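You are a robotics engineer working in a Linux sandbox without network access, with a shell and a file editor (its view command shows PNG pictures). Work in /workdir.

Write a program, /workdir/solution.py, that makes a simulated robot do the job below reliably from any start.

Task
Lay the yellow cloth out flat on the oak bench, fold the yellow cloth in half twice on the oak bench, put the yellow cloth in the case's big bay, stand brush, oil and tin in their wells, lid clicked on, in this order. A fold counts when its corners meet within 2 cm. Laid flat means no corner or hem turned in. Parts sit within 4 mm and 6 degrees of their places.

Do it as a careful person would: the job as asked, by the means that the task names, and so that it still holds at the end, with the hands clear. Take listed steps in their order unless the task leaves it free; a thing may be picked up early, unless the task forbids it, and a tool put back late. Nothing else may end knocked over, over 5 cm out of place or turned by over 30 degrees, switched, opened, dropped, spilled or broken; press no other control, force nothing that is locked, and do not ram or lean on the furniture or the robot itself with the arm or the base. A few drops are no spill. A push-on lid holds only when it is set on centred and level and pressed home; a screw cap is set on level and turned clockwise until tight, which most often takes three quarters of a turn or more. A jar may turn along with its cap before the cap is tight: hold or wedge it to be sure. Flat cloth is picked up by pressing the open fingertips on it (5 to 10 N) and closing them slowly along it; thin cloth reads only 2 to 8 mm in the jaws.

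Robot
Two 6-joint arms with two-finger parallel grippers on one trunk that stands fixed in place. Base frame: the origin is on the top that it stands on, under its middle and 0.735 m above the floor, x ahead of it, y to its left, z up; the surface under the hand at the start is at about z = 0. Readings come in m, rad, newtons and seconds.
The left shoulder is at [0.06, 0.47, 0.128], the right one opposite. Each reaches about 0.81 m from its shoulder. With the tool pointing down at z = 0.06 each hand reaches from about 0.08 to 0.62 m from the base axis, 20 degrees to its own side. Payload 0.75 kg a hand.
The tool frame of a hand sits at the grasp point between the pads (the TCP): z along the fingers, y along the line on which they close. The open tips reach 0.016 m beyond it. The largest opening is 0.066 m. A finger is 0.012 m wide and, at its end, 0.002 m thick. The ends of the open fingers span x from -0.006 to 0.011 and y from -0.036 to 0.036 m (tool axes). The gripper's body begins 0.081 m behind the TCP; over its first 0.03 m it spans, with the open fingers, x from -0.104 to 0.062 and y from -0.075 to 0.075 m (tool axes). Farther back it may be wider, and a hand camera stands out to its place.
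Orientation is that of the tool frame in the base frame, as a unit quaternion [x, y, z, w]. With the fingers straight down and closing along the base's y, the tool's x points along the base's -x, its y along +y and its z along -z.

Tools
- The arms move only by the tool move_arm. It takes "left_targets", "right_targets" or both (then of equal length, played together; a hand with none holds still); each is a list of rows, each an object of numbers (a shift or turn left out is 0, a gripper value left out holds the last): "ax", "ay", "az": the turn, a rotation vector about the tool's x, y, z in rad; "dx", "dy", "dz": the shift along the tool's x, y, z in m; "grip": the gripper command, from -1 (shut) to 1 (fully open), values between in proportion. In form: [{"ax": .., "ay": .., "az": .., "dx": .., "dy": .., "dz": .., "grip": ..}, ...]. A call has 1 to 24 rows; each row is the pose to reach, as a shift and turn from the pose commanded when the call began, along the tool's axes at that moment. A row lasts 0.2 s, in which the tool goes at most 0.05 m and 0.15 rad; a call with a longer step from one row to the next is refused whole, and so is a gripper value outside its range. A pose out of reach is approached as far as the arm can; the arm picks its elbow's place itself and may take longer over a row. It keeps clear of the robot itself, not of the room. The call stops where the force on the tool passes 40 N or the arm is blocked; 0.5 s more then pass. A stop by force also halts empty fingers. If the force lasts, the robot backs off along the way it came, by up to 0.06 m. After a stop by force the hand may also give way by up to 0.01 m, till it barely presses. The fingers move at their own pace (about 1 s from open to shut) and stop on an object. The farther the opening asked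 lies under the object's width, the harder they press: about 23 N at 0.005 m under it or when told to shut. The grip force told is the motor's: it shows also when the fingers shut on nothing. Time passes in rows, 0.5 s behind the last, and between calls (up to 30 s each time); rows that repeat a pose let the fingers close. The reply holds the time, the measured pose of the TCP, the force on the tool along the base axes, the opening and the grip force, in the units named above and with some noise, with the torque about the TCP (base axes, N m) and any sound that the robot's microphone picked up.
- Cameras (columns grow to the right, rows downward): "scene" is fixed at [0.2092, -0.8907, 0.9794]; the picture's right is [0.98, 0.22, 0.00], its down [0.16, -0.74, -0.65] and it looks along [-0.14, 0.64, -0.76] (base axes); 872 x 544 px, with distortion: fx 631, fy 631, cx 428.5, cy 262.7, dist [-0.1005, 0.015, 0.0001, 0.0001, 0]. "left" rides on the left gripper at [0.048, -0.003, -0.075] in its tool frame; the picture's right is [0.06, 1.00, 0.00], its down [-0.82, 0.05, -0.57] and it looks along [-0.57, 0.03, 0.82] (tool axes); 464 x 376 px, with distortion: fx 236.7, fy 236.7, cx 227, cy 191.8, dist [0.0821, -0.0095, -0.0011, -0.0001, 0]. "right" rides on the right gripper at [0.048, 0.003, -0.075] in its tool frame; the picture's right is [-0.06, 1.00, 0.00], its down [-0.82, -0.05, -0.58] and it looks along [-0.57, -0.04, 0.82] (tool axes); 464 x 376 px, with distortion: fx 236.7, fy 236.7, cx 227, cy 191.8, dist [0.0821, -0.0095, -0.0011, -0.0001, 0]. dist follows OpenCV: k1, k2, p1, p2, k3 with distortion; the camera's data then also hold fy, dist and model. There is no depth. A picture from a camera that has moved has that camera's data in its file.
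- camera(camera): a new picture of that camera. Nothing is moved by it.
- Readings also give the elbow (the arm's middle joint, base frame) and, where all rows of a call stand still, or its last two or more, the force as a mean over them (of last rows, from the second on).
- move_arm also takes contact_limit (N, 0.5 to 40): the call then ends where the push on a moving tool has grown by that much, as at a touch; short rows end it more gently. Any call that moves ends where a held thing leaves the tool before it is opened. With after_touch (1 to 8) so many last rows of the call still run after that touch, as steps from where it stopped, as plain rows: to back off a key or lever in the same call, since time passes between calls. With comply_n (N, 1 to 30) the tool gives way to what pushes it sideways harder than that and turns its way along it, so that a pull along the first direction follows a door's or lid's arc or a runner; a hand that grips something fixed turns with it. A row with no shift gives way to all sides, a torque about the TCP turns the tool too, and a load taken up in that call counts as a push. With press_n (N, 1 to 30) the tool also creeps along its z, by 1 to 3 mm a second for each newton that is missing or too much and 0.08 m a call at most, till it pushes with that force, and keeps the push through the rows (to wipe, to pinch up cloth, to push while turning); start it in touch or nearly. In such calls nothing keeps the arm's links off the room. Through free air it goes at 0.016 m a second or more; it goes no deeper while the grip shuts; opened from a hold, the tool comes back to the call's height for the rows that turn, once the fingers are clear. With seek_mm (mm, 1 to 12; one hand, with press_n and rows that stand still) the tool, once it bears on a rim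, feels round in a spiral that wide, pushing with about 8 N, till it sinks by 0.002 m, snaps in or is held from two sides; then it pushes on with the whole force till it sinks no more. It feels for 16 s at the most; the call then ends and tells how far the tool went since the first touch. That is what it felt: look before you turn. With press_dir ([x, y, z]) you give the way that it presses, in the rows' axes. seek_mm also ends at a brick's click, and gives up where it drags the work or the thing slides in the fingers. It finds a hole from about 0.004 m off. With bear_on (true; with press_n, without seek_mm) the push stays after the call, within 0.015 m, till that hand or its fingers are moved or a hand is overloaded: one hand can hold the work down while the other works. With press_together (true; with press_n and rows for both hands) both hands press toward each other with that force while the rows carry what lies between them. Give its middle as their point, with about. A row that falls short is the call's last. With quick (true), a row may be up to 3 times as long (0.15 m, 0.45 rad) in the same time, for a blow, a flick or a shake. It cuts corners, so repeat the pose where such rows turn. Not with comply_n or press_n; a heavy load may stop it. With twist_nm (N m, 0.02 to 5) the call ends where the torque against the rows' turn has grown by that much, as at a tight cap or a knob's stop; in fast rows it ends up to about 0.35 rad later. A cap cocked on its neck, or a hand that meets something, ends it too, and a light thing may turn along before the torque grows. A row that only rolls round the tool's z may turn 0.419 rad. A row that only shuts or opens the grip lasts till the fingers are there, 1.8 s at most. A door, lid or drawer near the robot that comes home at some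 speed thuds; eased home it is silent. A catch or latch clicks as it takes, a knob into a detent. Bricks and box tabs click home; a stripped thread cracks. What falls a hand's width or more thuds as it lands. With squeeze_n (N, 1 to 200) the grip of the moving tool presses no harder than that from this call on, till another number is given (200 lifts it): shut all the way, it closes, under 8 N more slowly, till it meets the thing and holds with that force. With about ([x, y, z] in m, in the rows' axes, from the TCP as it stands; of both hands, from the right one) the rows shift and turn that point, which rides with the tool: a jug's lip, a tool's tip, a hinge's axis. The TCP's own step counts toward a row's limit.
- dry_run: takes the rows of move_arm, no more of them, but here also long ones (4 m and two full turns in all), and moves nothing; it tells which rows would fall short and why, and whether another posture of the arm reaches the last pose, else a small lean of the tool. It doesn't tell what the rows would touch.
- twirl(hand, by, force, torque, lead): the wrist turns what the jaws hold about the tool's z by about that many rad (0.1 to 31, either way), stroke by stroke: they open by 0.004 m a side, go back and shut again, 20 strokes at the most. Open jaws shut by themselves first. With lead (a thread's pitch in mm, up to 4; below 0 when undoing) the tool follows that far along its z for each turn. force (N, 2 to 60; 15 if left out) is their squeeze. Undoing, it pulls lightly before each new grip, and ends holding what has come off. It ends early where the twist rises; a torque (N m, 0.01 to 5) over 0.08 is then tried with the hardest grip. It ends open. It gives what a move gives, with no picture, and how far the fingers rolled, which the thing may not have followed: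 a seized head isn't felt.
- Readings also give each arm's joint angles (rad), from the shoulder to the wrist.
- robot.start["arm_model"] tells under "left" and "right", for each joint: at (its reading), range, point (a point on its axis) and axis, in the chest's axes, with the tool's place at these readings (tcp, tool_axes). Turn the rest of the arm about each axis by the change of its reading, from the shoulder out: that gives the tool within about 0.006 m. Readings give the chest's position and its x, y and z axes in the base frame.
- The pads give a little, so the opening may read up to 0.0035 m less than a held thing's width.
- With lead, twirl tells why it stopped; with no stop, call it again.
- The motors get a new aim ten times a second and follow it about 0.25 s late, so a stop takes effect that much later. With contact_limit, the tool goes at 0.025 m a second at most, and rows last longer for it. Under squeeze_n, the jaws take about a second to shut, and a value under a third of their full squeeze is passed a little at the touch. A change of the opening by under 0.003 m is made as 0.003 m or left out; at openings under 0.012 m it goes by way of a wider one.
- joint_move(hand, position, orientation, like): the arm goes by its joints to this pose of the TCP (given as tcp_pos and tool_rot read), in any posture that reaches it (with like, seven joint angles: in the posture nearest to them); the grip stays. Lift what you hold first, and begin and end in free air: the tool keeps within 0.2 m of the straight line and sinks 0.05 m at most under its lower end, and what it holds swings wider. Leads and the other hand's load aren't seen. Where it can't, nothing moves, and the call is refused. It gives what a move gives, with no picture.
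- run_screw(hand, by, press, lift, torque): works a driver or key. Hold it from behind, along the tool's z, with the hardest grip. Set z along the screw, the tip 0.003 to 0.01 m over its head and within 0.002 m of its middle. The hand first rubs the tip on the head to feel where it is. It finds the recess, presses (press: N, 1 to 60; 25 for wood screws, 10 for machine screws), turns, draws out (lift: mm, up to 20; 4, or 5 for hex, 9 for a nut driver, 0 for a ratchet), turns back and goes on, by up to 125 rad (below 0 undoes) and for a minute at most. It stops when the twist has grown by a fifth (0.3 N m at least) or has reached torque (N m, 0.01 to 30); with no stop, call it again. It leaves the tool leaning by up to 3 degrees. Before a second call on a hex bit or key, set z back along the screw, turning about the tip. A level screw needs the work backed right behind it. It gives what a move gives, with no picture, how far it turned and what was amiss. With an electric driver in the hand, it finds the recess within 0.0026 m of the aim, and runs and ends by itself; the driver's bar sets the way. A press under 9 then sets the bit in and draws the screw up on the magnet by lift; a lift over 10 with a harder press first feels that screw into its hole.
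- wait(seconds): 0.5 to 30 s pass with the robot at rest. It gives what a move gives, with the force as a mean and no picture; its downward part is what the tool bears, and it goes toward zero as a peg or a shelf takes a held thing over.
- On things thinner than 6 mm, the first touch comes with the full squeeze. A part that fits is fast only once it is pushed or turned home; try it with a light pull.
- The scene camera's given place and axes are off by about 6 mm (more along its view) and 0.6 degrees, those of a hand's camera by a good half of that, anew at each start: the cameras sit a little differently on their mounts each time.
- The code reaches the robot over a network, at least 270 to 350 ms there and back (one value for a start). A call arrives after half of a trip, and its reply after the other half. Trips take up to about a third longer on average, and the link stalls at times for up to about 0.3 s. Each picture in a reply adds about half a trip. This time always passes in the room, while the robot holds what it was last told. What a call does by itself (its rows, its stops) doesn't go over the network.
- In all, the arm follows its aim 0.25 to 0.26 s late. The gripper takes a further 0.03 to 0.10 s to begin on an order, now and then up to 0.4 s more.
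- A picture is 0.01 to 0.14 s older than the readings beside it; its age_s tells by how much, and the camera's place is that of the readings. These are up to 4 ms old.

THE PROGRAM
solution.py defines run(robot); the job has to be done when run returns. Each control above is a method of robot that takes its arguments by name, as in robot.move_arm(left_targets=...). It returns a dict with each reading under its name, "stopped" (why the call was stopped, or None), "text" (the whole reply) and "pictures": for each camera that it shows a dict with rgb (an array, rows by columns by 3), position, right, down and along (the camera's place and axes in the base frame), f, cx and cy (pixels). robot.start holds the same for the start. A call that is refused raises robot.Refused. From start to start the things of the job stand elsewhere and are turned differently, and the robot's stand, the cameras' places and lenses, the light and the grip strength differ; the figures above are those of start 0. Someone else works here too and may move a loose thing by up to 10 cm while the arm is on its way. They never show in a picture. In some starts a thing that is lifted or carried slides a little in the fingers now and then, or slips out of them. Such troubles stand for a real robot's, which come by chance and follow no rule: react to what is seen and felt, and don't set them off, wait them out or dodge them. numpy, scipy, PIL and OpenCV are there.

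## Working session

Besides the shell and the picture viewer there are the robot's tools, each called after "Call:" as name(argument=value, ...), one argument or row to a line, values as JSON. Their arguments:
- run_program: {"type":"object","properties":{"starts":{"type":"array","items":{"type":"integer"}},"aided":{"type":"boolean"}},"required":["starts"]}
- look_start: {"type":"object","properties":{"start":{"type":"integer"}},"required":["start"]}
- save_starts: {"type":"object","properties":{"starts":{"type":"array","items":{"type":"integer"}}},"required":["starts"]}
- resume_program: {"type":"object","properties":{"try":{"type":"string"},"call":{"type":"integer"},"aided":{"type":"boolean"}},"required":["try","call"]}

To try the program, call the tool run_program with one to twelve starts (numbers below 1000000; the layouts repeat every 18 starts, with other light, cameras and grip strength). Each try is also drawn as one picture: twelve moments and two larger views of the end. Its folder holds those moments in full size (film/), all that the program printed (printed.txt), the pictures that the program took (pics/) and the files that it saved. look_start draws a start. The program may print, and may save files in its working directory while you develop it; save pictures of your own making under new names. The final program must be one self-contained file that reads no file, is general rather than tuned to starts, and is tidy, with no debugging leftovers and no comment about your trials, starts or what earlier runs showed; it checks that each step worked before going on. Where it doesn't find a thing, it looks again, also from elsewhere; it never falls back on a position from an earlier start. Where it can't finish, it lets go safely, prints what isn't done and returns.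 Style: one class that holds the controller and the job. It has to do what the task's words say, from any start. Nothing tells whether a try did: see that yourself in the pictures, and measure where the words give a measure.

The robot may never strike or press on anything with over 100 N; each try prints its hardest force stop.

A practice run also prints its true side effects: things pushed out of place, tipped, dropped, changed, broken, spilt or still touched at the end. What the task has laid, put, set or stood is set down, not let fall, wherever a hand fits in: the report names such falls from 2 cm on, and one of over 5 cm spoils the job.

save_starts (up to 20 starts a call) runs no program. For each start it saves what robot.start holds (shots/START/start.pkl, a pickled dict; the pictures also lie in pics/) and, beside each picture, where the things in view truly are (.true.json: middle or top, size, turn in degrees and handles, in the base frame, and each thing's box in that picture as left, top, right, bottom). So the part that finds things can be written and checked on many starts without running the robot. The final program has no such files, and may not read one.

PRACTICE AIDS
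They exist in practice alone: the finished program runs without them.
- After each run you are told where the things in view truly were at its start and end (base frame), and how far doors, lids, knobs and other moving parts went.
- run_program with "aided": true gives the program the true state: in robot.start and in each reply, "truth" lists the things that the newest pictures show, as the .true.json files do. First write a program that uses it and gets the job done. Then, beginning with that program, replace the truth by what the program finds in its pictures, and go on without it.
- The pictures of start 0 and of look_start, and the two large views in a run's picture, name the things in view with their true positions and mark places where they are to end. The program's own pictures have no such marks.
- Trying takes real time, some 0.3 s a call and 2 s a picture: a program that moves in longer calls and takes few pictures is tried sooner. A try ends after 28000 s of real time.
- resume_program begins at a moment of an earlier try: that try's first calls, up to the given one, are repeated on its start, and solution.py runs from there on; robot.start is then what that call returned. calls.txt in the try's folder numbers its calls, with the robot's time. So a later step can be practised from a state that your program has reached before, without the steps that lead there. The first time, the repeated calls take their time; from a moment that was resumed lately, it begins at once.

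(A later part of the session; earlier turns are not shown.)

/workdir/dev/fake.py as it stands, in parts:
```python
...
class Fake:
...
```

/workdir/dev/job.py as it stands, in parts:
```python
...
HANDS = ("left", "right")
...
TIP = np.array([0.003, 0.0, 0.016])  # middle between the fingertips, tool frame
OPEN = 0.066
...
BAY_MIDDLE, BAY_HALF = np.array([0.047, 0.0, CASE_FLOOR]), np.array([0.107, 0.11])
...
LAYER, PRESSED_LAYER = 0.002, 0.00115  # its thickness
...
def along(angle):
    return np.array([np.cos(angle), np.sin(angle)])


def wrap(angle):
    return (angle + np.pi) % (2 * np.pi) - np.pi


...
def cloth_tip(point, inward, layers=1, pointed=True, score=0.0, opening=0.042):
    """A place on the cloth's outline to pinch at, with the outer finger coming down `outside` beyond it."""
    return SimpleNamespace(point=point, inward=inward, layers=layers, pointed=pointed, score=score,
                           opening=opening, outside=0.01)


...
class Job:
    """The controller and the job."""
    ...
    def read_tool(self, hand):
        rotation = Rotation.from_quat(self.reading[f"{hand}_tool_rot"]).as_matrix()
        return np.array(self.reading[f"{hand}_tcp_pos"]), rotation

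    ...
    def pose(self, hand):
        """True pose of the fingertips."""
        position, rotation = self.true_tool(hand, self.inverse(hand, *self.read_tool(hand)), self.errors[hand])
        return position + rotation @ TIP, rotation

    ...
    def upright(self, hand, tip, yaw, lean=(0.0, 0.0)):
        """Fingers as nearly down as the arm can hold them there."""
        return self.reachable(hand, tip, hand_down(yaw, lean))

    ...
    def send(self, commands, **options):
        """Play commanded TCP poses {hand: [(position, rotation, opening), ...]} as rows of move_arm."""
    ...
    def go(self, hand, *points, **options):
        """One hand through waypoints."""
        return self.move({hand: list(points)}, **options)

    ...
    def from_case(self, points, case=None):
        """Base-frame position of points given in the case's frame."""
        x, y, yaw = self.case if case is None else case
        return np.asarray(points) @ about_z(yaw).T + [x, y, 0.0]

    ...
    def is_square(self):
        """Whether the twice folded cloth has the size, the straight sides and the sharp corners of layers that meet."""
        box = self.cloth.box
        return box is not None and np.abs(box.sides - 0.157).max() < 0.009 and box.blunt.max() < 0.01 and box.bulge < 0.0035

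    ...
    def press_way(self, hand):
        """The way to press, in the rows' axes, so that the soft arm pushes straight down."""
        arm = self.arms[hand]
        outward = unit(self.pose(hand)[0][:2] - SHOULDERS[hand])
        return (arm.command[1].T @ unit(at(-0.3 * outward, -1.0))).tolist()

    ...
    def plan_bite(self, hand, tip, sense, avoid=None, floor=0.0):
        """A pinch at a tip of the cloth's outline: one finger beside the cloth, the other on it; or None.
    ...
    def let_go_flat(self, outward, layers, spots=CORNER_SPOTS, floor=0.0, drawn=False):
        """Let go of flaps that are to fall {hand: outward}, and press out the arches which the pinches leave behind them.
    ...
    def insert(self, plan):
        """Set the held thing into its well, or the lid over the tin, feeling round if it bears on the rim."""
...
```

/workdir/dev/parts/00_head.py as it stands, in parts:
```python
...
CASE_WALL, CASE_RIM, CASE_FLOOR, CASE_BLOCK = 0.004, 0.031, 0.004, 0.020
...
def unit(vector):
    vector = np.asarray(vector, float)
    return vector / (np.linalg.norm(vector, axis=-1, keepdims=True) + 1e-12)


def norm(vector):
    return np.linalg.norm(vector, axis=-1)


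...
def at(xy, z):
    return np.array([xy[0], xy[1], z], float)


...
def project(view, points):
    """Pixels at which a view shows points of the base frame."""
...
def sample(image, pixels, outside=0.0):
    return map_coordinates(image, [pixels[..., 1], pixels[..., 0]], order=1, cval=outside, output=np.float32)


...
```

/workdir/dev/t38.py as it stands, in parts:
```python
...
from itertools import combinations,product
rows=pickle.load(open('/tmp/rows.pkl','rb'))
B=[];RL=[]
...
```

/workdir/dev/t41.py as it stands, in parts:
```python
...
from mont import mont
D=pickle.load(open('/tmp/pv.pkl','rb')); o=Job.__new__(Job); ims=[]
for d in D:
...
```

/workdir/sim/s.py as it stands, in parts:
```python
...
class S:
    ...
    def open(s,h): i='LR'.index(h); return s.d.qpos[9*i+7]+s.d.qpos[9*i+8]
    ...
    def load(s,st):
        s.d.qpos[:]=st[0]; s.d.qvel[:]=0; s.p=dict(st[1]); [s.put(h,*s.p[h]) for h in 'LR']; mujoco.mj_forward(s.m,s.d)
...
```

View /workdir/tmp/a.png

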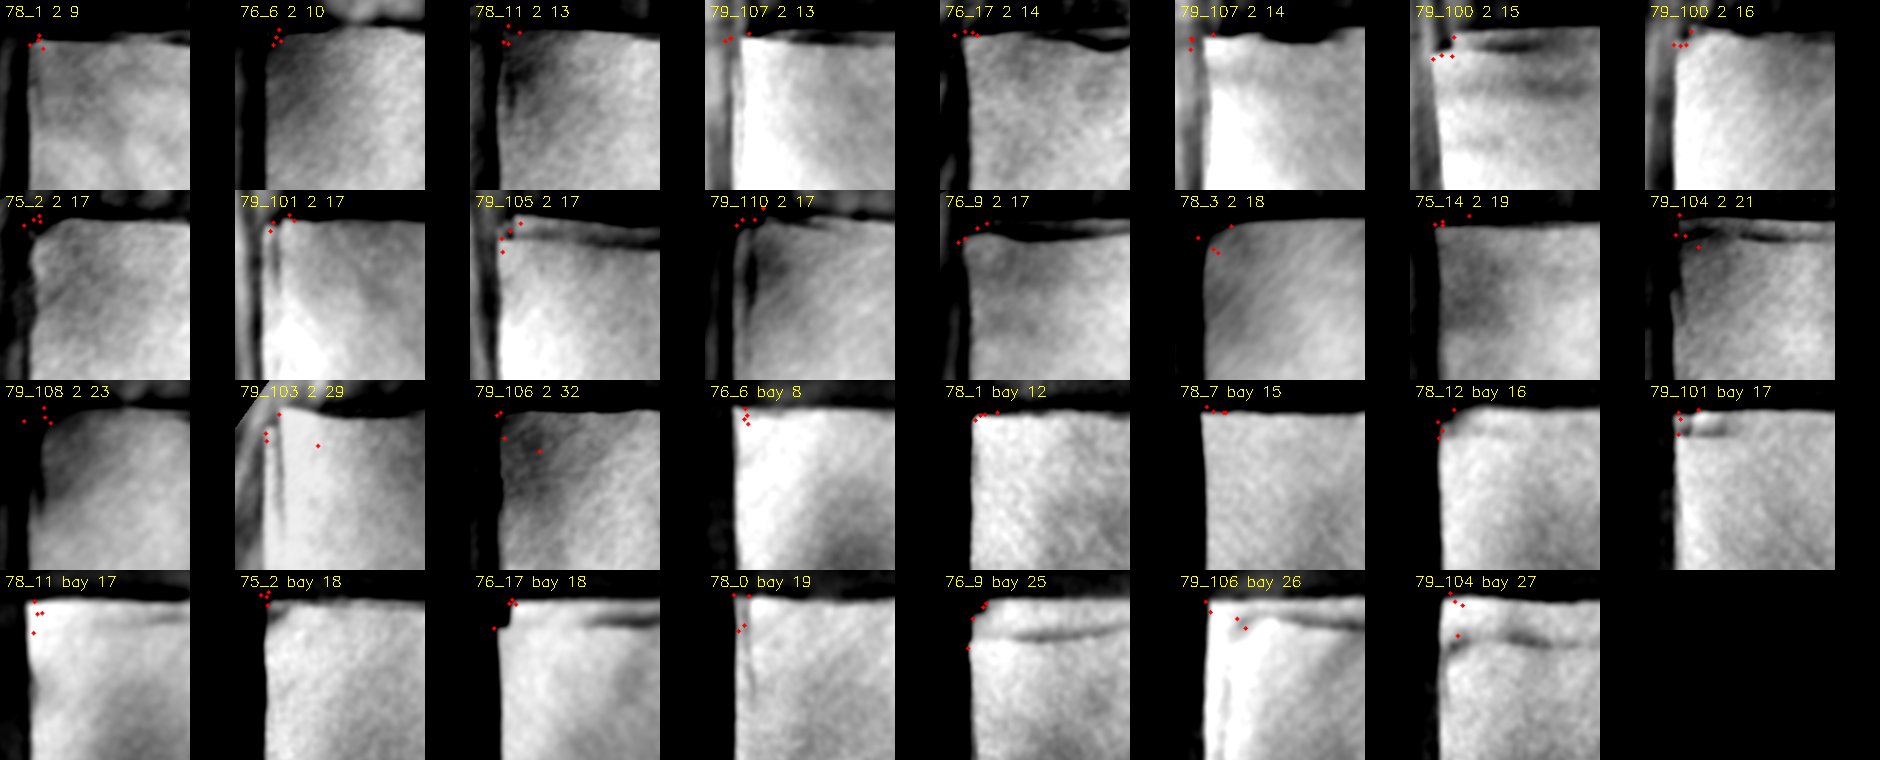

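```bash
cd /workdir/dev; cat > t42.py <<'EOF'
from hooks import *
from scipy.ndimage import maximum_filter1d
D=pickle.load(open('/tmp/pv.pkl','rb')); o=Job.__new__(Job); rows=[]
def line(v,c,u,w,z):
    """u inward across the edge, w along it"""
    pts=at(c,z)+np.arange(0,.05,.001)[:,None,None]*at(u,0)+np.arange(.01,.06,.001)[None,:,None]*at(w,0)
    L=sample(v.light,project(v,pts)); L=gaussian_filter1d(gaussian_filter1d(L/np.median(L),3,axis=1),.8,axis=0)
    R=np.minimum(L[:-10],L[10:])-L[5:-5]
    return maximum_filter1d(R,3,axis=0).mean(1)
for d in D:
    T=d['T']; b=d['box']
    if d['made']=='1': continue
    g=max(norm(T[i]-T[j]) for i,j in combinations(range(4),2))*1e3
    o.cloth=SimpleNamespace(box=b); k=np.argmin(norm(b.corners-T[:,:2].mean(0)))
    if g>45: continue
    c=b.corners[k]; u,w=unit(b.corners[(k+1)%4]-c),unit(b.corners[k-1]-c); v=d['views'][0]
    r=[line(v,c,u,w,d['z']),line(v,c,w,u,d['z'])]
    rows.append((d['made'],g,d['name'][1:].replace('_start','_'),'OK' if o.is_square() else '  ',*[f"{x[3:].argmax()+8:2d}:{x[3:].max()*100:4.1f} far {x[11:].argmax()+16:2d}:{x[11:].max()*100:4.1f}" for x in r]))
for r in sorted(rows): print('%-3s %3.0f %-7s %s | %s | %s'%r)
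print('strips'); rows=[]
R=pickle.load(open('/tmp/rows.pkl','rb'))
for d in D:
    if d['made']!='1': continue
    T=d['T']; b=d['box']; Lf=np.argsort(-T[:,1]); 
    if norm(T[Lf[0]]-T[Lf[3]])<.25: continue
    ax=unit((T[Lf[:2]].mean(0)-T[Lf[2:]].mean(0))[:2]); fw=np.array([ax[1],-ax[0]])
    for side,idx in ((1,Lf[:2]),(-1,Lf[2:])):
        dd=(T[idx[0]]-T[idx[1]])[:2]; ko=np.argmax(b.corners@(fw+side*ax)); kc=np.argmax(b.corners@(-fw+side*ax))
        c=b.corners[ko]; u=unit(b.corners[kc]-c); x=line(d['views'][0],c,u,-side*ax,.005)
        rows.append((norm(dd)*1e3,abs(dd@fw)*1e3,abs(dd@ax)*1e3,d['name'][1:].replace('_start','_'),side,norm(b.corners[ko]-b.corners[kc])*1e3,b.blunt[ko]*1e3,b.bulge*1e3,np.sort(b.sides)[2:].mean()*1e3,x[3:].argmax()+8,x[3:].max()*100))
for r in sorted(rows)[::-1][:60]: print('%3.0f (%2.0f %2.0f) %-7s %2d w %.0f blunt %2.0f bulge %4.1f len %.0f line %d:%.1f'%r)
A=np.array([r[:3]+r[5:] for r in rows if r[0]<13]); print(len(A),np.percentile(A,[5,50,90,98],axis=0).round(1))
EOF
python3 t42.py
```

```text
2     9 78_1    OK | 21: 0.0 far 21: 0.0 | 27: 0.6 far 27: 0.6
2    10 76_6    OK | 33: 0.8 far 33: 0.8 | 12:-0.1 far 22:-0.4
2    13 78_11   OK | 21: 1.2 far 21: 1.2 |  8: 3.0 far 17: 0.1
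2    13 79_107  OK | 33: 0.2 far 33: 0.2 | 35:-0.8 far 35:-0.8
2    14 76_17   OK | 20: 0.0 far 20: 0.0 | 28: 1.0 far 28: 1.0
2    14 79_107  OK | 26: 0.8 far 26: 0.8 | 22:-0.4 far 22:-0.4
2    15 79_100  OK |  9: 6.6 far 30: 2.3 | 28:-0.8 far 28:-0.8
2    16 79_100     | 17: 0.2 far 17: 0.2 | 22:-0.3 far 22:-0.3
2    17 75_2    OK | 17: 0.5 far 17: 0.5 | 24: 0.9 far 24: 0.9
2    17 79_101  OK | 21: 0.2 far 21: 0.2 |  8: 3.8 far 36: 0.2
2    17 79_105  OK | 10: 4.8 far 42:-0.1 |  8:-0.2 far 24:-0.3
2    17 79_110     | 25: 0.9 far 25: 0.9 |  8: 7.5 far 20:-0.5
2    17 76_9    OK |  8: 7.9 far 31: 0.4 | 30: 0.5 far 30: 0.5
2    18 78_3       | 32: 0.1 far 32: 0.1 | 15:-0.2 far 16:-0.2
2    19 75_14   OK | 26: 0.9 far 26: 0.9 | 17: 0.3 far 17: 0.3
2    20 75_0       |  8: 9.0 far 41: 0.8 | 25:-0.3 far 25:-0.3
2    21 78_12      | 15: 0.3 far 16: 0.2 | 31: 0.6 far 31: 0.6
2    21 79_104  OK |  9: 8.7 far 29: 0.3 | 25:-0.1 far 25:-0.1
2    22 78_16      | 43:-0.3 far 43:-0.3 | 25: 0.4 far 25: 0.4
2    23 79_108  OK | 33:-0.1 far 33:-0.1 | 16:-0.6 far 16:-0.6
2    24 76_8       |  8: 4.9 far 32: 0.8 | 39: 0.4 far 39: 0.4
2    25 75_22      | 18: 0.5 far 18: 0.5 |  9: 0.4 far 19: 0.0
2    25 78_7       | 27: 1.1 far 27: 1.1 | 20: 0.5 far 20: 0.5
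2    27 75_3       | 34: 0.3 far 34: 0.3 | 22: 0.2 far 22: 0.2
2    27 78_14      | 10: 0.5 far 43:-0.4 | 25: 0.1 far 25: 0.1
2    28 78_15      |  8: 0.8 far 27:-0.1 | 38:-0.9 far 38:-0.9
2    29 79_103  OK | 25: 0.1 far 25: 0.1 |  8: 7.6 far 25: 0.1
2    29 75_13      |  9: 6.1 far 35:-0.4 | 34: 0.5 far 34: 0.5
2    31 76_5       |  9:11.7 far 33: 0.8 | 25: 0.6 far 25: 0.6
2    32 78_16      | 15: 0.2 far 16: 0.1 | 25: 1.2 far 25: 1.2
2    32 79_102     | 23: 0.2 far 23: 0.2 | 18: 6.3 far 18: 6.3
2    32 78_5       | 28: 0.3 far 28: 0.3 | 20: 1.7 far 20: 1.7
2    32 79_106  OK | 35: 0.9 far 35: 0.9 | 20: 0.8 far 20: 0.8
2    34 79_109     | 12: 6.4 far 40: 1.0 | 19: 5.8 far 19: 5.8
2    35 78_0       | 43: 0.5 far 43: 0.5 | 12: 3.8 far 42:-0.3
2    37 75_4       | 26: 7.6 far 26: 7.6 | 10: 1.1 far 20:-0.0
2    39 78_14      | 33:-0.0 far 33:-0.0 | 12: 0.3 far 40:-0.3
2    40 78_12      | 20: 0.2 far 20: 0.2 | 35: 2.5 far 35: 2.5
bay   8 76_6    OK | 24: 0.2 far 24: 0.2 | 24:-0.1 far 24:-0.1
bay  12 78_1    OK | 18: 0.4 far 18: 0.4 | 25: 0.9 far 25: 0.9
bay  15 78_7    OK | 27: 0.3 far 27: 0.3 | 21: 0.7 far 21: 0.7
bay  16 78_12   OK | 13: 1.3 far 40: 0.6 | 29:-0.1 far 29:-0.1
bay  17 79_101  OK | 11: 4.3 far 38: 0.8 | 41: 0.0 far 41: 0.0
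bay  17 78_11   OK | 15: 1.2 far 16: 1.1 | 22:-0.1 far 22:-0.1
bay  18 75_2    OK | 24: 0.2 far 24: 0.2 | 22: 0.0 far 22: 0.0
bay  18 76_17   OK | 12: 3.5 far 42:-0.1 | 39:-0.3 far 39:-0.3
bay  19 78_0    OK | 22:-0.1 far 22:-0.1 |  9: 3.1 far 21: 0.3
bay  23 79_100     | 17: 3.9 far 17: 3.9 | 19:-0.3 far 19:-0.3
bay  24 79_107     | 17:11.2 far 17:11.2 | 20: 0.2 far 20: 0.2
bay  25 76_9    OK | 19: 8.1 far 19: 8.1 | 40:-0.1 far 40:-0.1
bay  25 78_15      | 22: 0.0 far 22: 0.0 | 16: 0.1 far 16: 0.1
bay  25 79_107     | 16: 9.9 far 16: 9.9 | 14: 1.3 far 39:-0.1
bay  26 79_106  OK | 10: 4.7 far 29:-0.4 | 13: 1.4 far 20: 0.1
bay  27 79_108     | 27:-0.5 far 27:-0.5 | 12: 2.0 far 18: 0.3
bay  27 79_104  OK | 22: 5.7 far 22: 5.7 | 11:-0.2 far 26:-0.6
bay  28 79_103     |  8:-0.2 far 37:-0.3 | 43:-0.5 far 43:-0.5
bay  32 75_0       | 19: 4.7 far 19: 4.7 | 43: 0.5 far 43: 0.5
bay  34 76_8       | 26: 3.6 far 26: 3.6 | 43:-0.6 far 43:-0.6
bay  35 78_14      | 23: 1.8 far 23: 1.8 | 43:-0.2 far 43:-0.2
bay  36 76_5       | 25: 5.8 far 25: 5.8 | 28:-0.6 far 28:-0.6
bay  38 76_15      | 23:-0.1 far 23:-0.1 | 32: 0.0 far 32: 0.0
bay  39 75_3       | 17: 0.6 far 17: 0.6 | 31: 0.4 far 31: 0.4
bay  40 79_105     | 32: 3.1 far 32: 3.1 | 43: 0.5 far 43: 0.5
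strips
 34 (21 28) 79_102   1 w 162 blunt 27 bulge 21.9 len 324 line 23:0.9
 32 (28 17) 79_103   1 w 156 blunt  6 bulge  4.7 len 317 line 11:1.4
 32 (21 24) 75_13    1 w 152 blunt  6 bulge  4.7 len 315 line 26:-0.1
 31 (19 24) 75_13    1 w 151 blunt  6 bulge  3.2 len 294 line 26:0.1
 27 (18 20) 76_3    -1 w 150 blunt 12 bulge 21.5 len 308 line 21:-0.3
 26 (18 19) 76_3    -1 w 152 blunt 11 bulge 12.5 len 321 line 37:-2.7
 26 (23 12) 75_3    -1 w 147 blunt 12 bulge  8.5 len 292 line 35:-0.5
 25 ( 4 25) 75_12   -1 w 153 blunt 10 bulge  8.8 len 298 line 33:0.2
 23 (22  7) 79_106  -1 w 155 blunt 10 bulge  6.9 len 315 line 8:-0.3
 22 (17 14) 75_4    -1 w 158 blunt  6 bulge  9.5 len 289 line 27:0.6
 22 (18 13) 75_4    -1 w 155 blunt  6 bulge  3.8 len 322 line 43:-2.8
 22 (21  5) 78_0     1 w 153 blunt  5 bulge  7.2 len 319 line 43:-0.2
 22 (21  5) 78_0     1 w 154 blunt  3 bulge  8.1 len 317 line 21:-0.1
 21 ( 0 21) 75_21    1 w 151 blunt  3 bulge  5.9 len 292 line 39:0.1
 21 (10 18) 75_0    -1 w 143 blunt  5 bulge 10.8 len 299 line 15:0.3
 20 (12 16) 76_17    1 w 155 blunt  4 bulge  3.5 len 316 line 13:1.8
 20 (12 16) 76_17    1 w 155 blunt  5 bulge  3.4 len 319 line 12:1.4
 20 (15 13) 79_107   1 w 154 blunt  2 bulge  2.7 len 319 line 33:0.0
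 19 (15 11) 79_107   1 w 156 blunt  3 bulge  4.0 len 312 line 42:0.3
 19 ( 4 18) 75_12   -1 w 151 blunt 15 bulge 11.8 len 315 line 26:0.2
 19 (12 14) 78_16    1 w 152 blunt 12 bulge  5.9 len 319 line 23:0.5
 18 (17  6) 79_102  -1 w 149 blunt  9 bulge 21.9 len 324 line 33:0.2
 18 (16  9) 78_14   -1 w 151 blunt 11 bulge  7.7 len 319 line 43:0.1
 18 (13 13) 75_2     1 w 148 blunt  6 bulge 21.2 len 294 line 16:0.6
 18 (13 13) 78_16    1 w 153 blunt 13 bulge  6.1 len 317 line 23:0.6
 18 (15 10) 78_12    1 w 156 blunt 11 bulge 12.0 len 317 line 22:0.6
 18 (16  8) 79_109   1 w 154 blunt 10 bulge  8.4 len 322 line 24:0.6
 18 ( 9 16) 78_16    1 w 147 blunt  8 bulge  4.6 len 317 line 30:0.8
 18 (16  7) 75_14   -1 w 144 blunt  9 bulge  6.7 len 292 line 38:0.3
 18 (18  2) 78_14    1 w 155 blunt  7 bulge  7.4 len 321 line 35:0.1
 18 (18  2) 78_14    1 w 157 blunt  7 bulge  7.7 len 319 line 37:-0.0
 18 (15  9) 78_14   -1 w 152 blunt 11 bulge  7.4 len 321 line 43:0.1
 18 (14 11) 79_101   1 w 152 blunt  5 bulge  3.5 len 318 line 19:0.5
 17 (17  3) 78_12   -1 w 147 blunt  3 bulge 12.0 len 317 line 16:1.6
 17 ( 9 15) 75_12    1 w 137 blunt 11 bulge 11.8 len 315 line 27:12.4
 17 (14 10) 78_0     1 w 156 blunt  8 bulge  5.0 len 321 line 38:0.3
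 17 (14 10) 79_101   1 w 154 blunt  4 bulge  4.1 len 314 line 19:1.1
 16 (12 10) 75_2     1 w 152 blunt  6 bulge  4.4 len 319 line 23:0.4
 16 (11 11) 75_2     1 w 151 blunt  6 bulge  3.2 len 320 line 22:0.5
 15 (15  1) 75_0     1 w 152 blunt  0 bulge 10.8 len 299 line 18:1.0
 15 (13  7) 78_2    -1 w 156 blunt  7 bulge  3.0 len 317 line 43:-0.1
 14 (14  2) 78_11    1 w 156 blunt  7 bulge  5.1 len 316 line 37:-0.1
 14 (13  6) 78_5     1 w 155 blunt 11 bulge  3.5 len 319 line 23:0.3
 14 (12  8) 75_3    -1 w 143 blunt 10 bulge  8.6 len 320 line 26:0.2
 14 (11  9) 79_107   1 w 156 blunt  4 bulge  5.6 len 318 line 35:-0.1
 14 (11  9) 79_107   1 w 155 blunt  5 bulge  3.9 len 321 line 43:-0.3
 14 (11  9) 78_14    1 w 151 blunt  9 bulge  5.6 len 317 line 43:0.1
 14 ( 0 14) 78_1     1 w 153 blunt 11 bulge 10.2 len 317 line 32:-1.0
 14 (13  5) 79_108   1 w 153 blunt  7 bulge  8.0 len 317 line 24:0.6
 14 (11  8) 78_16   -1 w 156 blunt  6 bulge  4.6 len 317 line 10:0.7
 13 ( 9 10) 78_0     1 w 156 blunt 12 bulge  6.5 len 319 line 40:0.3
 13 (11  8) 79_106   1 w 156 blunt  9 bulge  6.9 len 315 line 28:0.1
 13 (13  3) 75_14   -1 w 150 blunt  4 bulge  3.2 len 320 line 24:0.5
 13 (13  3) 75_14   -1 w 146 blunt  2 bulge  8.2 len 314 line 28:-1.1
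 13 ( 3 13) 78_15    1 w 152 blunt 12 bulge  8.6 len 321 line 41:0.3
 13 (13  0) 75_10   -1 w 154 blunt 10 bulge  4.4 len 317 line 13:-0.2
 13 (13  1) 79_108  -1 w 158 blunt 10 bulge  8.0 len 317 line 19:0.7
 13 ( 4 12) 76_15    1 w 154 blunt  8 bulge  6.4 len 317 line 42:0.5
 13 (12  4) 79_100  -1 w 152 blunt  8 bulge  5.4 len 318 line 40:-1.0
 13 ( 9 10) 75_10   -1 w 160 blunt 10 bulge  6.7 len 298 line 21:0.3
96 [[  2.7   0.9   0.7 145.8   2.2   3.1 293.8  15.8  -0.8]
 [  6.9   4.1   3.4 154.6   6.4   5.  316.4  26.    0.4]
 [ 12.2  10.7   7.4 157.8  11.4   8.3 319.9  38.    1.1]
 [ 12.7  12.1  10.7 160.5  13.7  13.3 321.3  43.    2.6]]
```

```bash
cd /workdir/dev; cp ../solution.py sol_079.py; cat > trial_tail.py <<'EOF'


import pickle, json, time
mm = lambda x: np.round(np.asarray(x) * 1000).astype(int).tolist()


class Trial(Job):
    def __init__(s, robot):
        s.__dict__.update(pickle.load(open('/workdir/runs/079_start100/log.pkl', 'rb'))['state']); s.robot = robot; s.t0 = time.time()
        s.call('wait', seconds=0.5)
        s.base = None
    def call(s, control, **k):
        r = Job.call(s, control, **k)
        for t in r.get('truth') or []:
            if t['name'] == 'yellow cloth': s.T = np.array(t['own_corners']); s.top = t['top_z']
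        return r
    def C(s, tag):
        X = (s.T - s.T[1])[[2, 3, 0]]; X = np.c_[X[:, 1], -X[:, 0]]
        if s.base is None: s.base = X
        print(f"{tag:6s} d{mm(X - s.base)} bottom {mm(s.T[1])} tip {mm(s.pose('right')[0])} open {s.opening('right')} F {s.reading['right_force']} top {s.top} rt {time.time() - s.t0:.0f}")
    def start(s):
        for h in HANDS: s.arms[h].command = s.read_tool(h)
        p, R = s.read_tool('right'); p = p + [0, 0, .012]
        s.call('joint_move', hand='right', position=p.tolist(), orientation=Rotation.from_matrix(R).as_quat().tolist())
        s.arms['right'].command = (p, R); s.C('start')


def run(robot):
    Q = json.load(open('/workdir/dev/queue.json')); v = Q.pop(0); json.dump(Q, open('/workdir/dev/queue.json', 'w')); print(v)
    s = Trial(robot); s.start()
    g = dict(globals(), s=s, v=v); exec(open('/workdir/dev/trial.py').read(), g)
EOF
cat > trial.py <<'EOF'
hand='right'; inward=-0.22+np.pi/2
tip=cloth_tip(np.array([.2777,-.0906])+v.get('side',0)*along(inward-np.pi/2),inward,layers=v.get('layers',4.5),pointed=False,opening=v.get('opening',.048)); tip.outside=v.get('outside',.01)
bite=s.plan_bite(hand,tip,-1)
s.go(hand,(at(bite.spot,0.0)-0.06*bite.rotation[:,2],bite.rotation,OPEN)); s.go(hand,(at(bite.spot,0.0)-0.055*bite.rotation[:,2],bite.rotation,OPEN))
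spot,rotation,opening=bite.spot,bite.rotation,bite.opening; k=v.get('k',0)
s.go(hand,*[(at(spot,z),rotation,opening) for z in (0.035,0.007+PRESSED_LAYER*bite.layers)],step=.008)
position,axes=s.arms[hand].command
rows=[(position+at((1+k)*(opening-now)/2*along(inward),0.0)-(turned-rotation)@TIP,turned@rotation.T@axes,now) for turned,now in zip(bite.rotations,bite.openings)]
bite.grip=bite.grip+k*opening/2*along(inward)
s.send({hand:rows[:1]*4+rows+rows[-1:]*5},press_n=v.get('press',8),press_dir=s.press_way(hand)); print('grip',mm(bite.grip)); s.C('shut')
s.go(hand,*[(at(bite.grip,0.02),rotation)]*2); s.C('nip')
s.go(hand,(at(bite.grip+0.015*along(inward),0.055),bite.rotation),step=0.015); s.C('lift')
if v.get('carry',1):
    start,goal=bite.grip,s.from_case(BAY_MIDDLE+[0.0,-0.058,0.0])[:2]; swing=wrap(s.case[2]+np.pi/2-inward)
    tips=[(at(start+[min(1,2*share),share]*(goal-start),z),min(1,2*share)) for share,z in v.get('path',((0.1,0.06),(0.5,0.06),(0.75,0.055),(0.92,0.04),(1.0,0.024)))]
    W=[(tip,s.upright(hand,tip,bite.yaw+share*swing)) for tip,share in tips]
    for part in (W[:2],W[2:3],W[3:]):
        s.go(hand,*part,step=.012); s.C('carry')
EOF
echo '[{}]' > queue.json; cat job.py trial_tail.py > ../solution.py
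python3 - <<'EOF'
import sys,json,os; sys.path.insert(0,'/workdir/dev'); sys.path.insert(0,'/workdir')
from fake import *
import solution
os.chdir('/workdir/tmp'); solution.run(Fake(13))
EOF
echo '[{}]' > queue.json
```

```text
{}
start  d[[0, 0], [0, 0], [0, 0]] bottom [161, -26, 1] tip [395, -469, 191] open 0.0659 F [-0.1, 0.5, -1.1] top 0.061 rt 0
grip [286, -54]
shut   d[[0, 0], [0, 0], [0, 0]] bottom [161, -26, 1] tip [284, -55, 6] open 0.002 F [-0.1, 0.5, -1.1] top 0.061 rt 0
nip    d[[0, 0], [0, 0], [0, 0]] bottom [161, -26, 1] tip [287, -52, 21] open 0.002 F [-0.1, 0.5, -1.1] top 0.061 rt 0
lift   d[[0, 0], [0, 0], [0, 0]] bottom [161, -26, 1] tip [289, -39, 56] open 0.002 F [-0.1, 0.5, -1.1] top 0.061 rt 0
carry  d[[0, 0], [0, 0], [0, 0]] bottom [161, -26, 1] tip [287, -201, 65] open 0.002 F [-0.1, 0.5, -1.1] top 0.061 rt 0
carry  d[[0, 0], [0, 0], [0, 0]] bottom [161, -26, 1] tip [286, -272, 54] open 0.002 F [-0.1, 0.5, -1.1] top 0.061 rt 0
carry  d[[0, 0], [0, 0], [0, 0]] bottom [161, -26, 1] tip [286, -345, 21] open 0.002 F [-0.1, 0.5, -1.1] top 0.061 rt 0
```

Call:
resume_program(
  try="079_start100",
  call=260,
  aided=true,
)

```text
start 100: the program ran to its end; ended at 545 s after 11 calls; force stops 0; side effects: care cloth is still touched; picture: runs/080_start100/film.png
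truly, at the start (base frame, m): yellow cloth middle [0.237, 0.038, 0.014], its own corners [[0.213, 0.06, 0.001], [0.175, -0.023, 0.001], [0.283, -0.038, 0.004], [0.299, 0.182, 0.001]], 31% lying open; oak bench top [0.225, 0.035, 0.0], turned -90.0 degrees; case's big bay top [0.287, -0.29, 0.005], turned -90.0 degrees; small wax tin middle [0.194, 0.485, 0.013], turned 169.0 degrees; small oil bottle middle [0.456, 0.225, 0.04], turned -51.0 degrees; round polish brush middle [0.377, 0.348, 0.032], turned -132.0 degrees; small wax tin lid middle [0.128, 0.203, 0.006], turned -17.0 degrees; small carton of corners middle [0.59, -0.481, 0.025], turned -86.0 degrees; small carton of zip pulls middle [0.59, -0.403, 0.029], turned -90.0 degrees; small carton of clasps middle [0.59, 0.409, 0.029], turned -93.0 degrees; small carton of strap ends middle [0.59, 0.487, 0.033], turned -91.0 degrees; small carton of sliders middle [0.59, -0.325, 0.033], turned -93.0 degrees; small carton of toggles middle [0.59, 0.331, 0.025], turned -85.0 degrees; small carton of key rings middle [0.59, 0.565, 0.025], turned -86.0 degrees; care case middle [0.24, -0.29, 0.016], turned -90.0 degrees
truly, at the end (base frame, m): yellow cloth middle [0.276, -0.286, 0.011], its own corners [[0.194, -0.224, 0.009], [0.208, -0.208, 0.006], [0.201, -0.207, 0.007], [0.206, -0.203, 0.007]], 25% lying open; oak bench top [0.225, 0.035, 0.0], turned -90.0 degrees; case's big bay top [0.287, -0.29, 0.005], turned -90.0 degrees; small wax tin middle [0.194, 0.485, 0.013], turned 169.0 degrees; small oil bottle middle [0.456, 0.398, 0.04], turned -30.0 degrees; round polish brush middle [0.377, 0.348, 0.032], turned -132.0 degrees; small wax tin lid middle [0.282, 0.397, 0.006], turned 40.0 degrees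; care case middle [0.24, -0.29, 0.016], turned -90.0 degrees; small carton of strap ends middle [0.59, 0.487, 0.033], turned -91.0 degrees; small carton of clasps middle [0.59, 0.409, 0.029], turned -93.0 degrees; small carton of key rings middle [0.59, 0.565, 0.025], turned -86.0 degrees; small carton of toggles middle [0.59, 0.331, 0.025], turned -85.0 degrees; small carton of sliders middle [0.59, -0.325, 0.033], turned -93.0 degrees; small carton of zip pulls middle [0.59, -0.403, 0.029], turned -90.0 degrees; small carton of corners middle [0.59, -0.481, 0.025], turned -86.0 degrees
{}
start  d[[0, 0], [0, 0], [0, 0]] bottom [222, 68, 1] tip [275, -90, 62] open 0.0658 F [-4.1, -5.3, -3.0] top 0.021 rt 2
grip [286, -54]
shut   d[[1, 0], [1, 0], [0, 0]] bottom [220, 76, 1] tip [284, -57, 4] open 0.0088 F [-3.2, -8.8, 11.8] top 0.021 rt 19
nip    d[[1, 0], [0, 0], [-1, 0]] bottom [220, 77, 1] tip [284, -57, 6] open 0.0085 F [-5.1, -8.1, -0.7] top 0.023 rt 23
lift   d[[0, 0], [0, 0], [-1, 0]] bottom [220, 77, 1] tip [288, -40, 46] open 0.0085 F [0.6, -1.4, -5.4] top 0.062 rt 28
carry  d[[0, 1], [0, 2], [-11, 2]] bottom [203, -83, 1] tip [285, -197, 62] open 0.0085 F [5.3, 6.8, 0.5] top 0.076 rt 41
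carry  d[[2, 2], [-5, 4], [1, 4]] bottom [208, -154, 1] tip [286, -270, 56] open 0.0085 F [5.9, 5.8, 0.7] top 0.071 rt 51
carry  d[[-1, 2], [-4, 4], [-16, 4]] bottom [208, -208, 6] tip [287, -345, 25] open 0.0085 F [5.1, 3.3, -0.2] top 0.041 rt 63
```

```bash
cd /workdir/dev; python3 - <<'EOF'
s=open('trial.py').read().replace("for part in (W[:2],W[2:3],W[3:]):","for part in [W[:2]]+[[w] for w in W[2:]]:").replace("step=.012); s.C('carry')","step=v.get('step',.012)); s.C('carry')")
s+="""    if v.get('release'):
        s.let_go_flat({hand: along(inward + swing + np.pi)}, 4, (0.0, 0.012), CASE_FLOOR); s.C('flat')
    print(mm(s.T))
"""
open('trial.py','w').write(s)
import json
json.dump([dict(path=[(0.1,0.12),(0.2,0.19),(0.5,0.19),(0.55,0.14),(0.7,0.105),(0.87,0.07),(1,0.024)]),
 dict(path=[(0.1,0.08),(0.4,0.11),(0.7,0.11),(0.88,0.08),(1,0.024)]),
 dict(path=[(0.1,0.05),(0.5,0.047),(0.62,0.03),(0.8,0.022),(1,0.02)]),
 dict(path=[(0.1,.06),(0.5,.08),(0.8,.08),(1.0,.07),(1.0,.024)])],open('queue.json','w'))
EOF
```

```text
(no output)
```

Call:
resume_program(
  try="079_start100",
  call=260,
  aided=true,
)

```text
start 100: the program ran to its end; ended at 550 s after 14 calls; force stops 0; side effects: care cloth is still touched; picture: runs/081_start100/film.png
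truly, at the start (base frame, m): yellow cloth middle [0.237, 0.038, 0.014], its own corners [[0.213, 0.06, 0.001], [0.175, -0.023, 0.001], [0.283, -0.038, 0.004], [0.299, 0.182, 0.001]], 31% lying open; oak bench top [0.225, 0.035, 0.0], turned -90.0 degrees; case's big bay top [0.287, -0.29, 0.005], turned -90.0 degrees; small wax tin middle [0.194, 0.485, 0.013], turned 169.0 degrees; small oil bottle middle [0.456, 0.225, 0.04], turned -51.0 degrees; round polish brush middle [0.377, 0.348, 0.032], turned -132.0 degrees; small wax tin lid middle [0.128, 0.203, 0.006], turned -17.0 degrees; small carton of corners middle [0.59, -0.481, 0.025], turned -86.0 degrees; small carton of zip pulls middle [0.59, -0.403, 0.029], turned -90.0 degrees; small carton of clasps middle [0.59, 0.409, 0.029], turned -93.0 degrees; small carton of strap ends middle [0.59, 0.487, 0.033], turned -91.0 degrees; small carton of sliders middle [0.59, -0.325, 0.033], turned -93.0 degrees; small carton of toggles middle [0.59, 0.331, 0.025], turned -85.0 degrees; small carton of key rings middle [0.59, 0.565, 0.025], turned -86.0 degrees; care case middle [0.24, -0.29, 0.016], turned -90.0 degrees
truly, at the end (base frame, m): yellow cloth middle [0.291, -0.254, 0.02], its own corners [[0.229, -0.212, 0.014], [0.222, -0.215, 0.006], [0.304, -0.127, 0.003], [0.32, -0.13, 0.015]], 27% lying open; oak bench top [0.225, 0.035, 0.0], turned -90.0 degrees; case's big bay top [0.287, -0.29, 0.005], turned -90.0 degrees; small wax tin middle [0.194, 0.485, 0.013], turned 169.0 degrees; small oil bottle middle [0.456, 0.398, 0.04], turned -30.0 degrees; round polish brush middle [0.377, 0.348, 0.032], turned -132.0 degrees; small wax tin lid middle [0.282, 0.397, 0.006], turned 40.0 degrees; care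 case middle [0.24, -0.29, 0.016], turned -90.0 degrees; small carton of strap ends middle [0.59, 0.487, 0.033], turned -91.0 degrees; small carton of clasps middle [0.59, 0.409, 0.029], turned -93.0 degrees; small carton of key rings middle [0.59, 0.565, 0.025], turned -86.0 degrees; small carton of toggles middle [0.59, 0.331, 0.025], turned -85.0 degrees; small carton of sliders middle [0.59, -0.325, 0.033], turned -93.0 degrees; small carton of zip pulls middle [0.59, -0.403, 0.029], turned -90.0 degrees; small carton of corners middle [0.59, -0.481, 0.025], turned -86.0 degrees
{'path': [[0.1, 0.12], [0.2, 0.19], [0.5, 0.19], [0.55, 0.14], [0.7, 0.105], [0.87, 0.07], [1, 0.024]]}
start  d[[0, 0], [0, 0], [0, 0]] bottom [222, 68, 1] tip [274, -90, 62] open 0.0658 F [-3.7, -5.2, -3.1] top 0.021 rt 2
grip [286, -54]
shut   d[[1, 0], [0, 0], [-1, 0]] bottom [221, 76, 1] tip [284, -58, 4] open 0.0089 F [-3.7, -12.1, 12.6] top 0.021 rt 19
nip    d[[1, 0], [0, 0], [-1, 0]] bottom [221, 77, 1] tip [284, -57, 6] open 0.0086 F [-5.2, -8.2, -0.6] top 0.023 rt 24
lift   d[[1, 1], [0, 1], [-1, 0]] bottom [221, 77, 1] tip [288, -40, 46] open 0.0086 F [0.6, -1.4, -5.4] top 0.061 rt 31
carry  d[[79, -21], [80, -17], [100, -17]] bottom [231, -163, 43] tip [285, -111, 187] open 0.0085 F [-1.0, -0.8, -4.8] top 0.201 rt 49
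carry  d[[118, -57], [119, -47], [71, -20]] bottom [234, -228, 42] tip [287, -198, 193] open 0.0085 F [5.8, 7.3, 4.1] top 0.207 rt 60
carry  d[[110, -61], [112, -54], [51, -24]] bottom [227, -217, 6] tip [284, -213, 142] open 0.0085 F [5.4, 6.6, 1.6] top 0.156 rt 67
carry  d[[105, -64], [106, -55], [45, -22]] bottom [224, -213, 6] tip [286, -256, 106] open 0.0085 F [5.8, 5.5, 0.2] top 0.12 rt 73
carry  d[[100, -66], [98, -70], [15, -3]] bottom [222, -213, 6] tip [287, -305, 72] open 0.0085 F [6.5, 5.5, 0.1] top 0.086 rt 81
carry  d[[86, -87], [75, -96], [2, -17]] bottom [222, -215, 6] tip [286, -345, 24] open 0.0085 F [0.9, 1.7, 3.4] top 0.053 rt 90
[[229, -212, 14], [222, -215, 6], [304, -127, 3], [320, -130, 15]]
```

Call:
resume_program(
  try="079_start100",
  call=260,
  aided=true,
)

```text
start 100: the program ran to its end; ended at 546 s after 12 calls; force stops 0; side effects: care cloth is still touched; picture: runs/082_start100/film.png
truly, at the start (base frame, m): yellow cloth middle [0.237, 0.038, 0.014], its own corners [[0.213, 0.06, 0.001], [0.175, -0.023, 0.001], [0.283, -0.038, 0.004], [0.299, 0.182, 0.001]], 31% lying open; oak bench top [0.225, 0.035, 0.0], turned -90.0 degrees; case's big bay top [0.287, -0.29, 0.005], turned -90.0 degrees; small wax tin middle [0.194, 0.485, 0.013], turned 169.0 degrees; small oil bottle middle [0.456, 0.225, 0.04], turned -51.0 degrees; round polish brush middle [0.377, 0.348, 0.032], turned -132.0 degrees; small wax tin lid middle [0.128, 0.203, 0.006], turned -17.0 degrees; small carton of corners middle [0.59, -0.481, 0.025], turned -86.0 degrees; small carton of zip pulls middle [0.59, -0.403, 0.029], turned -90.0 degrees; small carton of clasps middle [0.59, 0.409, 0.029], turned -93.0 degrees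; small carton of strap ends middle [0.59, 0.487, 0.033], turned -91.0 degrees; small carton of sliders middle [0.59, -0.325, 0.033], turned -93.0 degrees; small carton of toggles middle [0.59, 0.331, 0.025], turned -85.0 degrees; small carton of key rings middle [0.59, 0.565, 0.025], turned -86.0 degrees; care case middle [0.24, -0.29, 0.016], turned -90.0 degrees
truly, at the end (base frame, m): yellow cloth middle [0.271, -0.295, 0.013], its own corners [[0.215, -0.239, 0.032], [0.195, -0.226, 0.006], [0.191, -0.224, 0.007], [0.194, -0.22, 0.007]], 21% lying open; oak bench top [0.225, 0.035, 0.0], turned -90.0 degrees; case's big bay top [0.287, -0.29, 0.005], turned -90.0 degrees; small wax tin middle [0.194, 0.485, 0.013], turned 169.0 degrees; small oil bottle middle [0.456, 0.398, 0.04], turned -30.0 degrees; round polish brush middle [0.377, 0.348, 0.032], turned -132.0 degrees; small wax tin lid middle [0.282, 0.397, 0.006], turned 40.0 degrees; care case middle [0.24, -0.29, 0.016], turned -90.0 degrees; small carton of strap ends middle [0.59, 0.487, 0.033], turned -91.0 degrees; small carton of clasps middle [0.59, 0.409, 0.029], turned -93.0 degrees; small carton of key rings middle [0.59, 0.565, 0.025], turned -86.0 degrees; small carton of toggles middle [0.59, 0.331, 0.025], turned -85.0 degrees; small carton of sliders middle [0.59, -0.325, 0.033], turned -93.0 degrees; small carton of zip pulls middle [0.59, -0.403, 0.029], turned -90.0 degrees; small carton of corners middle [0.59, -0.481, 0.025], turned -86.0 degrees
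{'path': [[0.1, 0.08], [0.4, 0.11], [0.7, 0.11], [0.88, 0.08], [1, 0.024]]}
start  d[[0, 0], [0, 0], [0, 0]] bottom [222, 68, 1] tip [274, -90, 62] open 0.0658 F [-3.7, -5.2, -3.1] top 0.021 rt 3
grip [286, -54]
shut   d[[0, 1], [0, 1], [-6, 3]] bottom [219, 75, 1] tip [286, -55, 6] open 0.0041 F [-0.4, -7.4, 13.0] top 0.047 rt 23
nip    d[[1, 1], [0, 1], [-10, 4]] bottom [219, 75, 1] tip [285, -54, 11] open 0.0026 F [-4.0, -6.4, 3.0] top 0.056 rt 30
lift   d[[1, 1], [0, 1], [-10, 4]] bottom [219, 75, 1] tip [287, -42, 42] open 0.0025 F [0.6, -1.5, -5.5] top 0.081 rt 37
carry  d[[-1, 1], [-1, 4], [16, -39]] bottom [193, -132, 1] tip [286, -166, 110] open 0.0025 F [5.1, 7.2, 0.3] top 0.132 rt 54
carry  d[[1, -1], [-2, 2], [1, -36]] bottom [195, -197, 6] tip [286, -258, 111] open 0.0025 F [5.9, 6.1, 2.1] top 0.133 rt 65
carry  d[[1, 0], [-3, 3], [-5, -36]] bottom [195, -225, 6] tip [286, -310, 81] open 0.0025 F [5.9, 4.6, 0.3] top 0.104 rt 73
carry  d[[0, -1], [-4, 3], [-14, -30]] bottom [195, -226, 6] tip [287, -344, 26] open 0.0025 F [1.3, 1.4, 4.4] top 0.049 rt 82
[[215, -239, 32], [195, -226, 6], [191, -224, 7], [194, -220, 7]]
```

Call:
resume_program(
  try="079_start100",
  call=260,
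  aided=true,
)

```text
start 100: the program ran to its end; ended at 545 s after 12 calls; force stops 0; side effects: care cloth is still touched; picture: runs/083_start100/film.png
truly, at the start (base frame, m): yellow cloth middle [0.237, 0.038, 0.014], its own corners [[0.213, 0.06, 0.001], [0.175, -0.023, 0.001], [0.283, -0.038, 0.004], [0.299, 0.182, 0.001]], 31% lying open; oak bench top [0.225, 0.035, 0.0], turned -90.0 degrees; case's big bay top [0.287, -0.29, 0.005], turned -90.0 degrees; small wax tin middle [0.194, 0.485, 0.013], turned 169.0 degrees; small oil bottle middle [0.456, 0.225, 0.04], turned -51.0 degrees; round polish brush middle [0.377, 0.348, 0.032], turned -132.0 degrees; small wax tin lid middle [0.128, 0.203, 0.006], turned -17.0 degrees; small carton of corners middle [0.59, -0.481, 0.025], turned -86.0 degrees; small carton of zip pulls middle [0.59, -0.403, 0.029], turned -90.0 degrees; small carton of clasps middle [0.59, 0.409, 0.029], turned -93.0 degrees; small carton of strap ends middle [0.59, 0.487, 0.033], turned -91.0 degrees; small carton of sliders middle [0.59, -0.325, 0.033], turned -93.0 degrees; small carton of toggles middle [0.59, 0.331, 0.025], turned -85.0 degrees; small carton of key rings middle [0.59, 0.565, 0.025], turned -86.0 degrees; care case middle [0.24, -0.29, 0.016], turned -90.0 degrees
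truly, at the end (base frame, m): yellow cloth middle [0.275, -0.284, 0.011], its own corners [[0.193, -0.223, 0.008], [0.207, -0.206, 0.006], [0.2, -0.206, 0.006], [0.205, -0.202, 0.007]], 25% lying open; oak bench top [0.225, 0.035, 0.0], turned -90.0 degrees; case's big bay top [0.287, -0.29, 0.005], turned -90.0 degrees; small wax tin middle [0.194, 0.485, 0.013], turned 169.0 degrees; small oil bottle middle [0.456, 0.398, 0.04], turned -30.0 degrees; round polish brush middle [0.377, 0.348, 0.032], turned -132.0 degrees; small wax tin lid middle [0.282, 0.397, 0.006], turned 40.0 degrees; care case middle [0.24, -0.29, 0.016], turned -90.0 degrees; small carton of strap ends middle [0.59, 0.487, 0.033], turned -91.0 degrees; small carton of clasps middle [0.59, 0.409, 0.029], turned -93.0 degrees; small carton of key rings middle [0.59, 0.565, 0.025], turned -86.0 degrees; small carton of toggles middle [0.59, 0.331, 0.025], turned -85.0 degrees; small carton of sliders middle [0.59, -0.325, 0.033], turned -93.0 degrees; small carton of zip pulls middle [0.59, -0.403, 0.029], turned -90.0 degrees; small carton of corners middle [0.59, -0.481, 0.025], turned -86.0 degrees
{'path': [[0.1, 0.05], [0.5, 0.047], [0.62, 0.03], [0.8, 0.022], [1, 0.02]]}
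start  d[[0, 0], [0, 0], [0, 0]] bottom [222, 68, 1] tip [274, -90, 62] open 0.0658 F [-3.7, -5.2, -3.1] top 0.021 rt 3
grip [286, -54]
shut   d[[1, 0], [0, 1], [0, 0]] bottom [221, 76, 1] tip [284, -57, 4] open 0.0089 F [-4.8, -11.9, 12.6] top 0.021 rt 21
nip    d[[1, 1], [0, 1], [-1, 0]] bottom [221, 77, 1] tip [284, -57, 6] open 0.0086 F [-5.1, -8.1, -0.6] top 0.023 rt 26
lift   d[[1, 1], [0, 1], [-1, 0]] bottom [221, 76, 1] tip [288, -40, 46] open 0.0085 F [0.5, -1.6, -5.4] top 0.061 rt 32
carry  d[[0, 0], [0, 1], [-12, 1]] bottom [205, -74, 1] tip [286, -198, 48] open 0.0085 F [5.0, 6.5, -0.4] top 0.065 rt 53
carry  d[[0, 0], [-2, 2], [-15, 2]] bottom [207, -108, 1] tip [286, -233, 32] open 0.0085 F [5.3, 6.6, -0.8] top 0.049 rt 61
carry  d[[-3, 2], [-8, 3], [-16, 4]] bottom [207, -162, 44] tip [286, -285, 22] open 0.0085 F [5.7, 4.6, -1.1] top 0.049 rt 72
carry  d[[-1, 2], [-6, 4], [-17, 4]] bottom [207, -206, 6] tip [286, -344, 21] open 0.0085 F [6.2, 3.6, -1.2] top 0.037 rt 80
[[193, -222, 8], [207, -206, 6], [200, -205, 6], [205, -202, 7]]
```

Call:
resume_program(
  try="079_start100",
  call=260,
  aided=true,
)

```text
start 100: the program ran to its end; ended at 546 s after 12 calls; force stops 0; side effects: care cloth is still touched; picture: runs/084_start100/film.png
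truly, at the start (base frame, m): yellow cloth middle [0.237, 0.038, 0.014], its own corners [[0.213, 0.06, 0.001], [0.175, -0.023, 0.001], [0.283, -0.038, 0.004], [0.299, 0.182, 0.001]], 31% lying open; oak bench top [0.225, 0.035, 0.0], turned -90.0 degrees; case's big bay top [0.287, -0.29, 0.005], turned -90.0 degrees; small wax tin middle [0.194, 0.485, 0.013], turned 169.0 degrees; small oil bottle middle [0.456, 0.225, 0.04], turned -51.0 degrees; round polish brush middle [0.377, 0.348, 0.032], turned -132.0 degrees; small wax tin lid middle [0.128, 0.203, 0.006], turned -17.0 degrees; small carton of corners middle [0.59, -0.481, 0.025], turned -86.0 degrees; small carton of zip pulls middle [0.59, -0.403, 0.029], turned -90.0 degrees; small carton of clasps middle [0.59, 0.409, 0.029], turned -93.0 degrees; small carton of strap ends middle [0.59, 0.487, 0.033], turned -91.0 degrees; small carton of sliders middle [0.59, -0.325, 0.033], turned -93.0 degrees; small carton of toggles middle [0.59, 0.331, 0.025], turned -85.0 degrees; small carton of key rings middle [0.59, 0.565, 0.025], turned -86.0 degrees; care case middle [0.24, -0.29, 0.016], turned -90.0 degrees
truly, at the end (base frame, m): yellow cloth middle [0.275, -0.305, 0.011], its own corners [[0.19, -0.247, 0.008], [0.203, -0.233, 0.006], [0.198, -0.231, 0.007], [0.204, -0.224, 0.007]], 23% lying open; oak bench top [0.225, 0.035, 0.0], turned -90.0 degrees; case's big bay top [0.287, -0.29, 0.005], turned -90.0 degrees; small wax tin middle [0.194, 0.485, 0.013], turned 169.0 degrees; small oil bottle middle [0.456, 0.398, 0.04], turned -30.0 degrees; round polish brush middle [0.377, 0.348, 0.032], turned -132.0 degrees; small wax tin lid middle [0.282, 0.397, 0.006], turned 40.0 degrees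; care case middle [0.24, -0.29, 0.016], turned -90.0 degrees; small carton of strap ends middle [0.59, 0.487, 0.033], turned -91.0 degrees; small carton of clasps middle [0.59, 0.409, 0.029], turned -93.0 degrees; small carton of key rings middle [0.59, 0.565, 0.025], turned -86.0 degrees; small carton of toggles middle [0.59, 0.331, 0.025], turned -85.0 degrees; small carton of sliders middle [0.59, -0.325, 0.033], turned -93.0 degrees; small carton of zip pulls middle [0.59, -0.403, 0.029], turned -90.0 degrees; small carton of corners middle [0.59, -0.481, 0.025], turned -86.0 degrees
{'path': [[0.1, 0.06], [0.5, 0.08], [0.8, 0.08], [1.0, 0.07], [1.0, 0.024]]}
start  d[[0, 0], [0, 0], [0, 0]] bottom [222, 68, 1] tip [274, -90, 62] open 0.0658 F [-4.0, -5.1, -3.1] top 0.021 rt 3
grip [286, -54]
shut   d[[1, 1], [0, 1], [0, 0]] bottom [221, 77, 1] tip [284, -57, 4] open 0.0088 F [-3.0, -9.2, 11.7] top 0.021 rt 23
nip    d[[1, 1], [0, 1], [-1, 0]] bottom [221, 77, 1] tip [284, -57, 6] open 0.0085 F [-5.2, -8.2, -0.6] top 0.023 rt 28
lift   d[[0, 0], [0, 0], [-1, -1]] bottom [220, 77, 1] tip [288, -40, 46] open 0.0085 F [0.6, -1.5, -5.4] top 0.062 rt 34
carry  d[[0, 1], [0, 2], [-10, 1]] bottom [201, -101, 1] tip [286, -197, 82] open 0.0085 F [5.3, 6.9, 1.1] top 0.096 rt 51
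carry  d[[1, 0], [-6, 1], [-14, 3]] bottom [203, -184, 6] tip [286, -285, 81] open 0.0085 F [6.0, 5.4, 1.5] top 0.096 rt 64
carry  d[[1, 0], [-1, 1], [-15, 3]] bottom [203, -233, 6] tip [286, -344, 71] open 0.0085 F [6.2, 3.8, 0.2] top 0.086 rt 72
carry  d[[0, 0], [-1, 1], [-15, 3]] bottom [203, -233, 6] tip [286, -345, 25] open 0.0085 F [1.5, 0.8, 4.4] top 0.041 rt 79
[[190, -247, 8], [203, -233, 6], [198, -231, 7], [204, -224, 7]]
```

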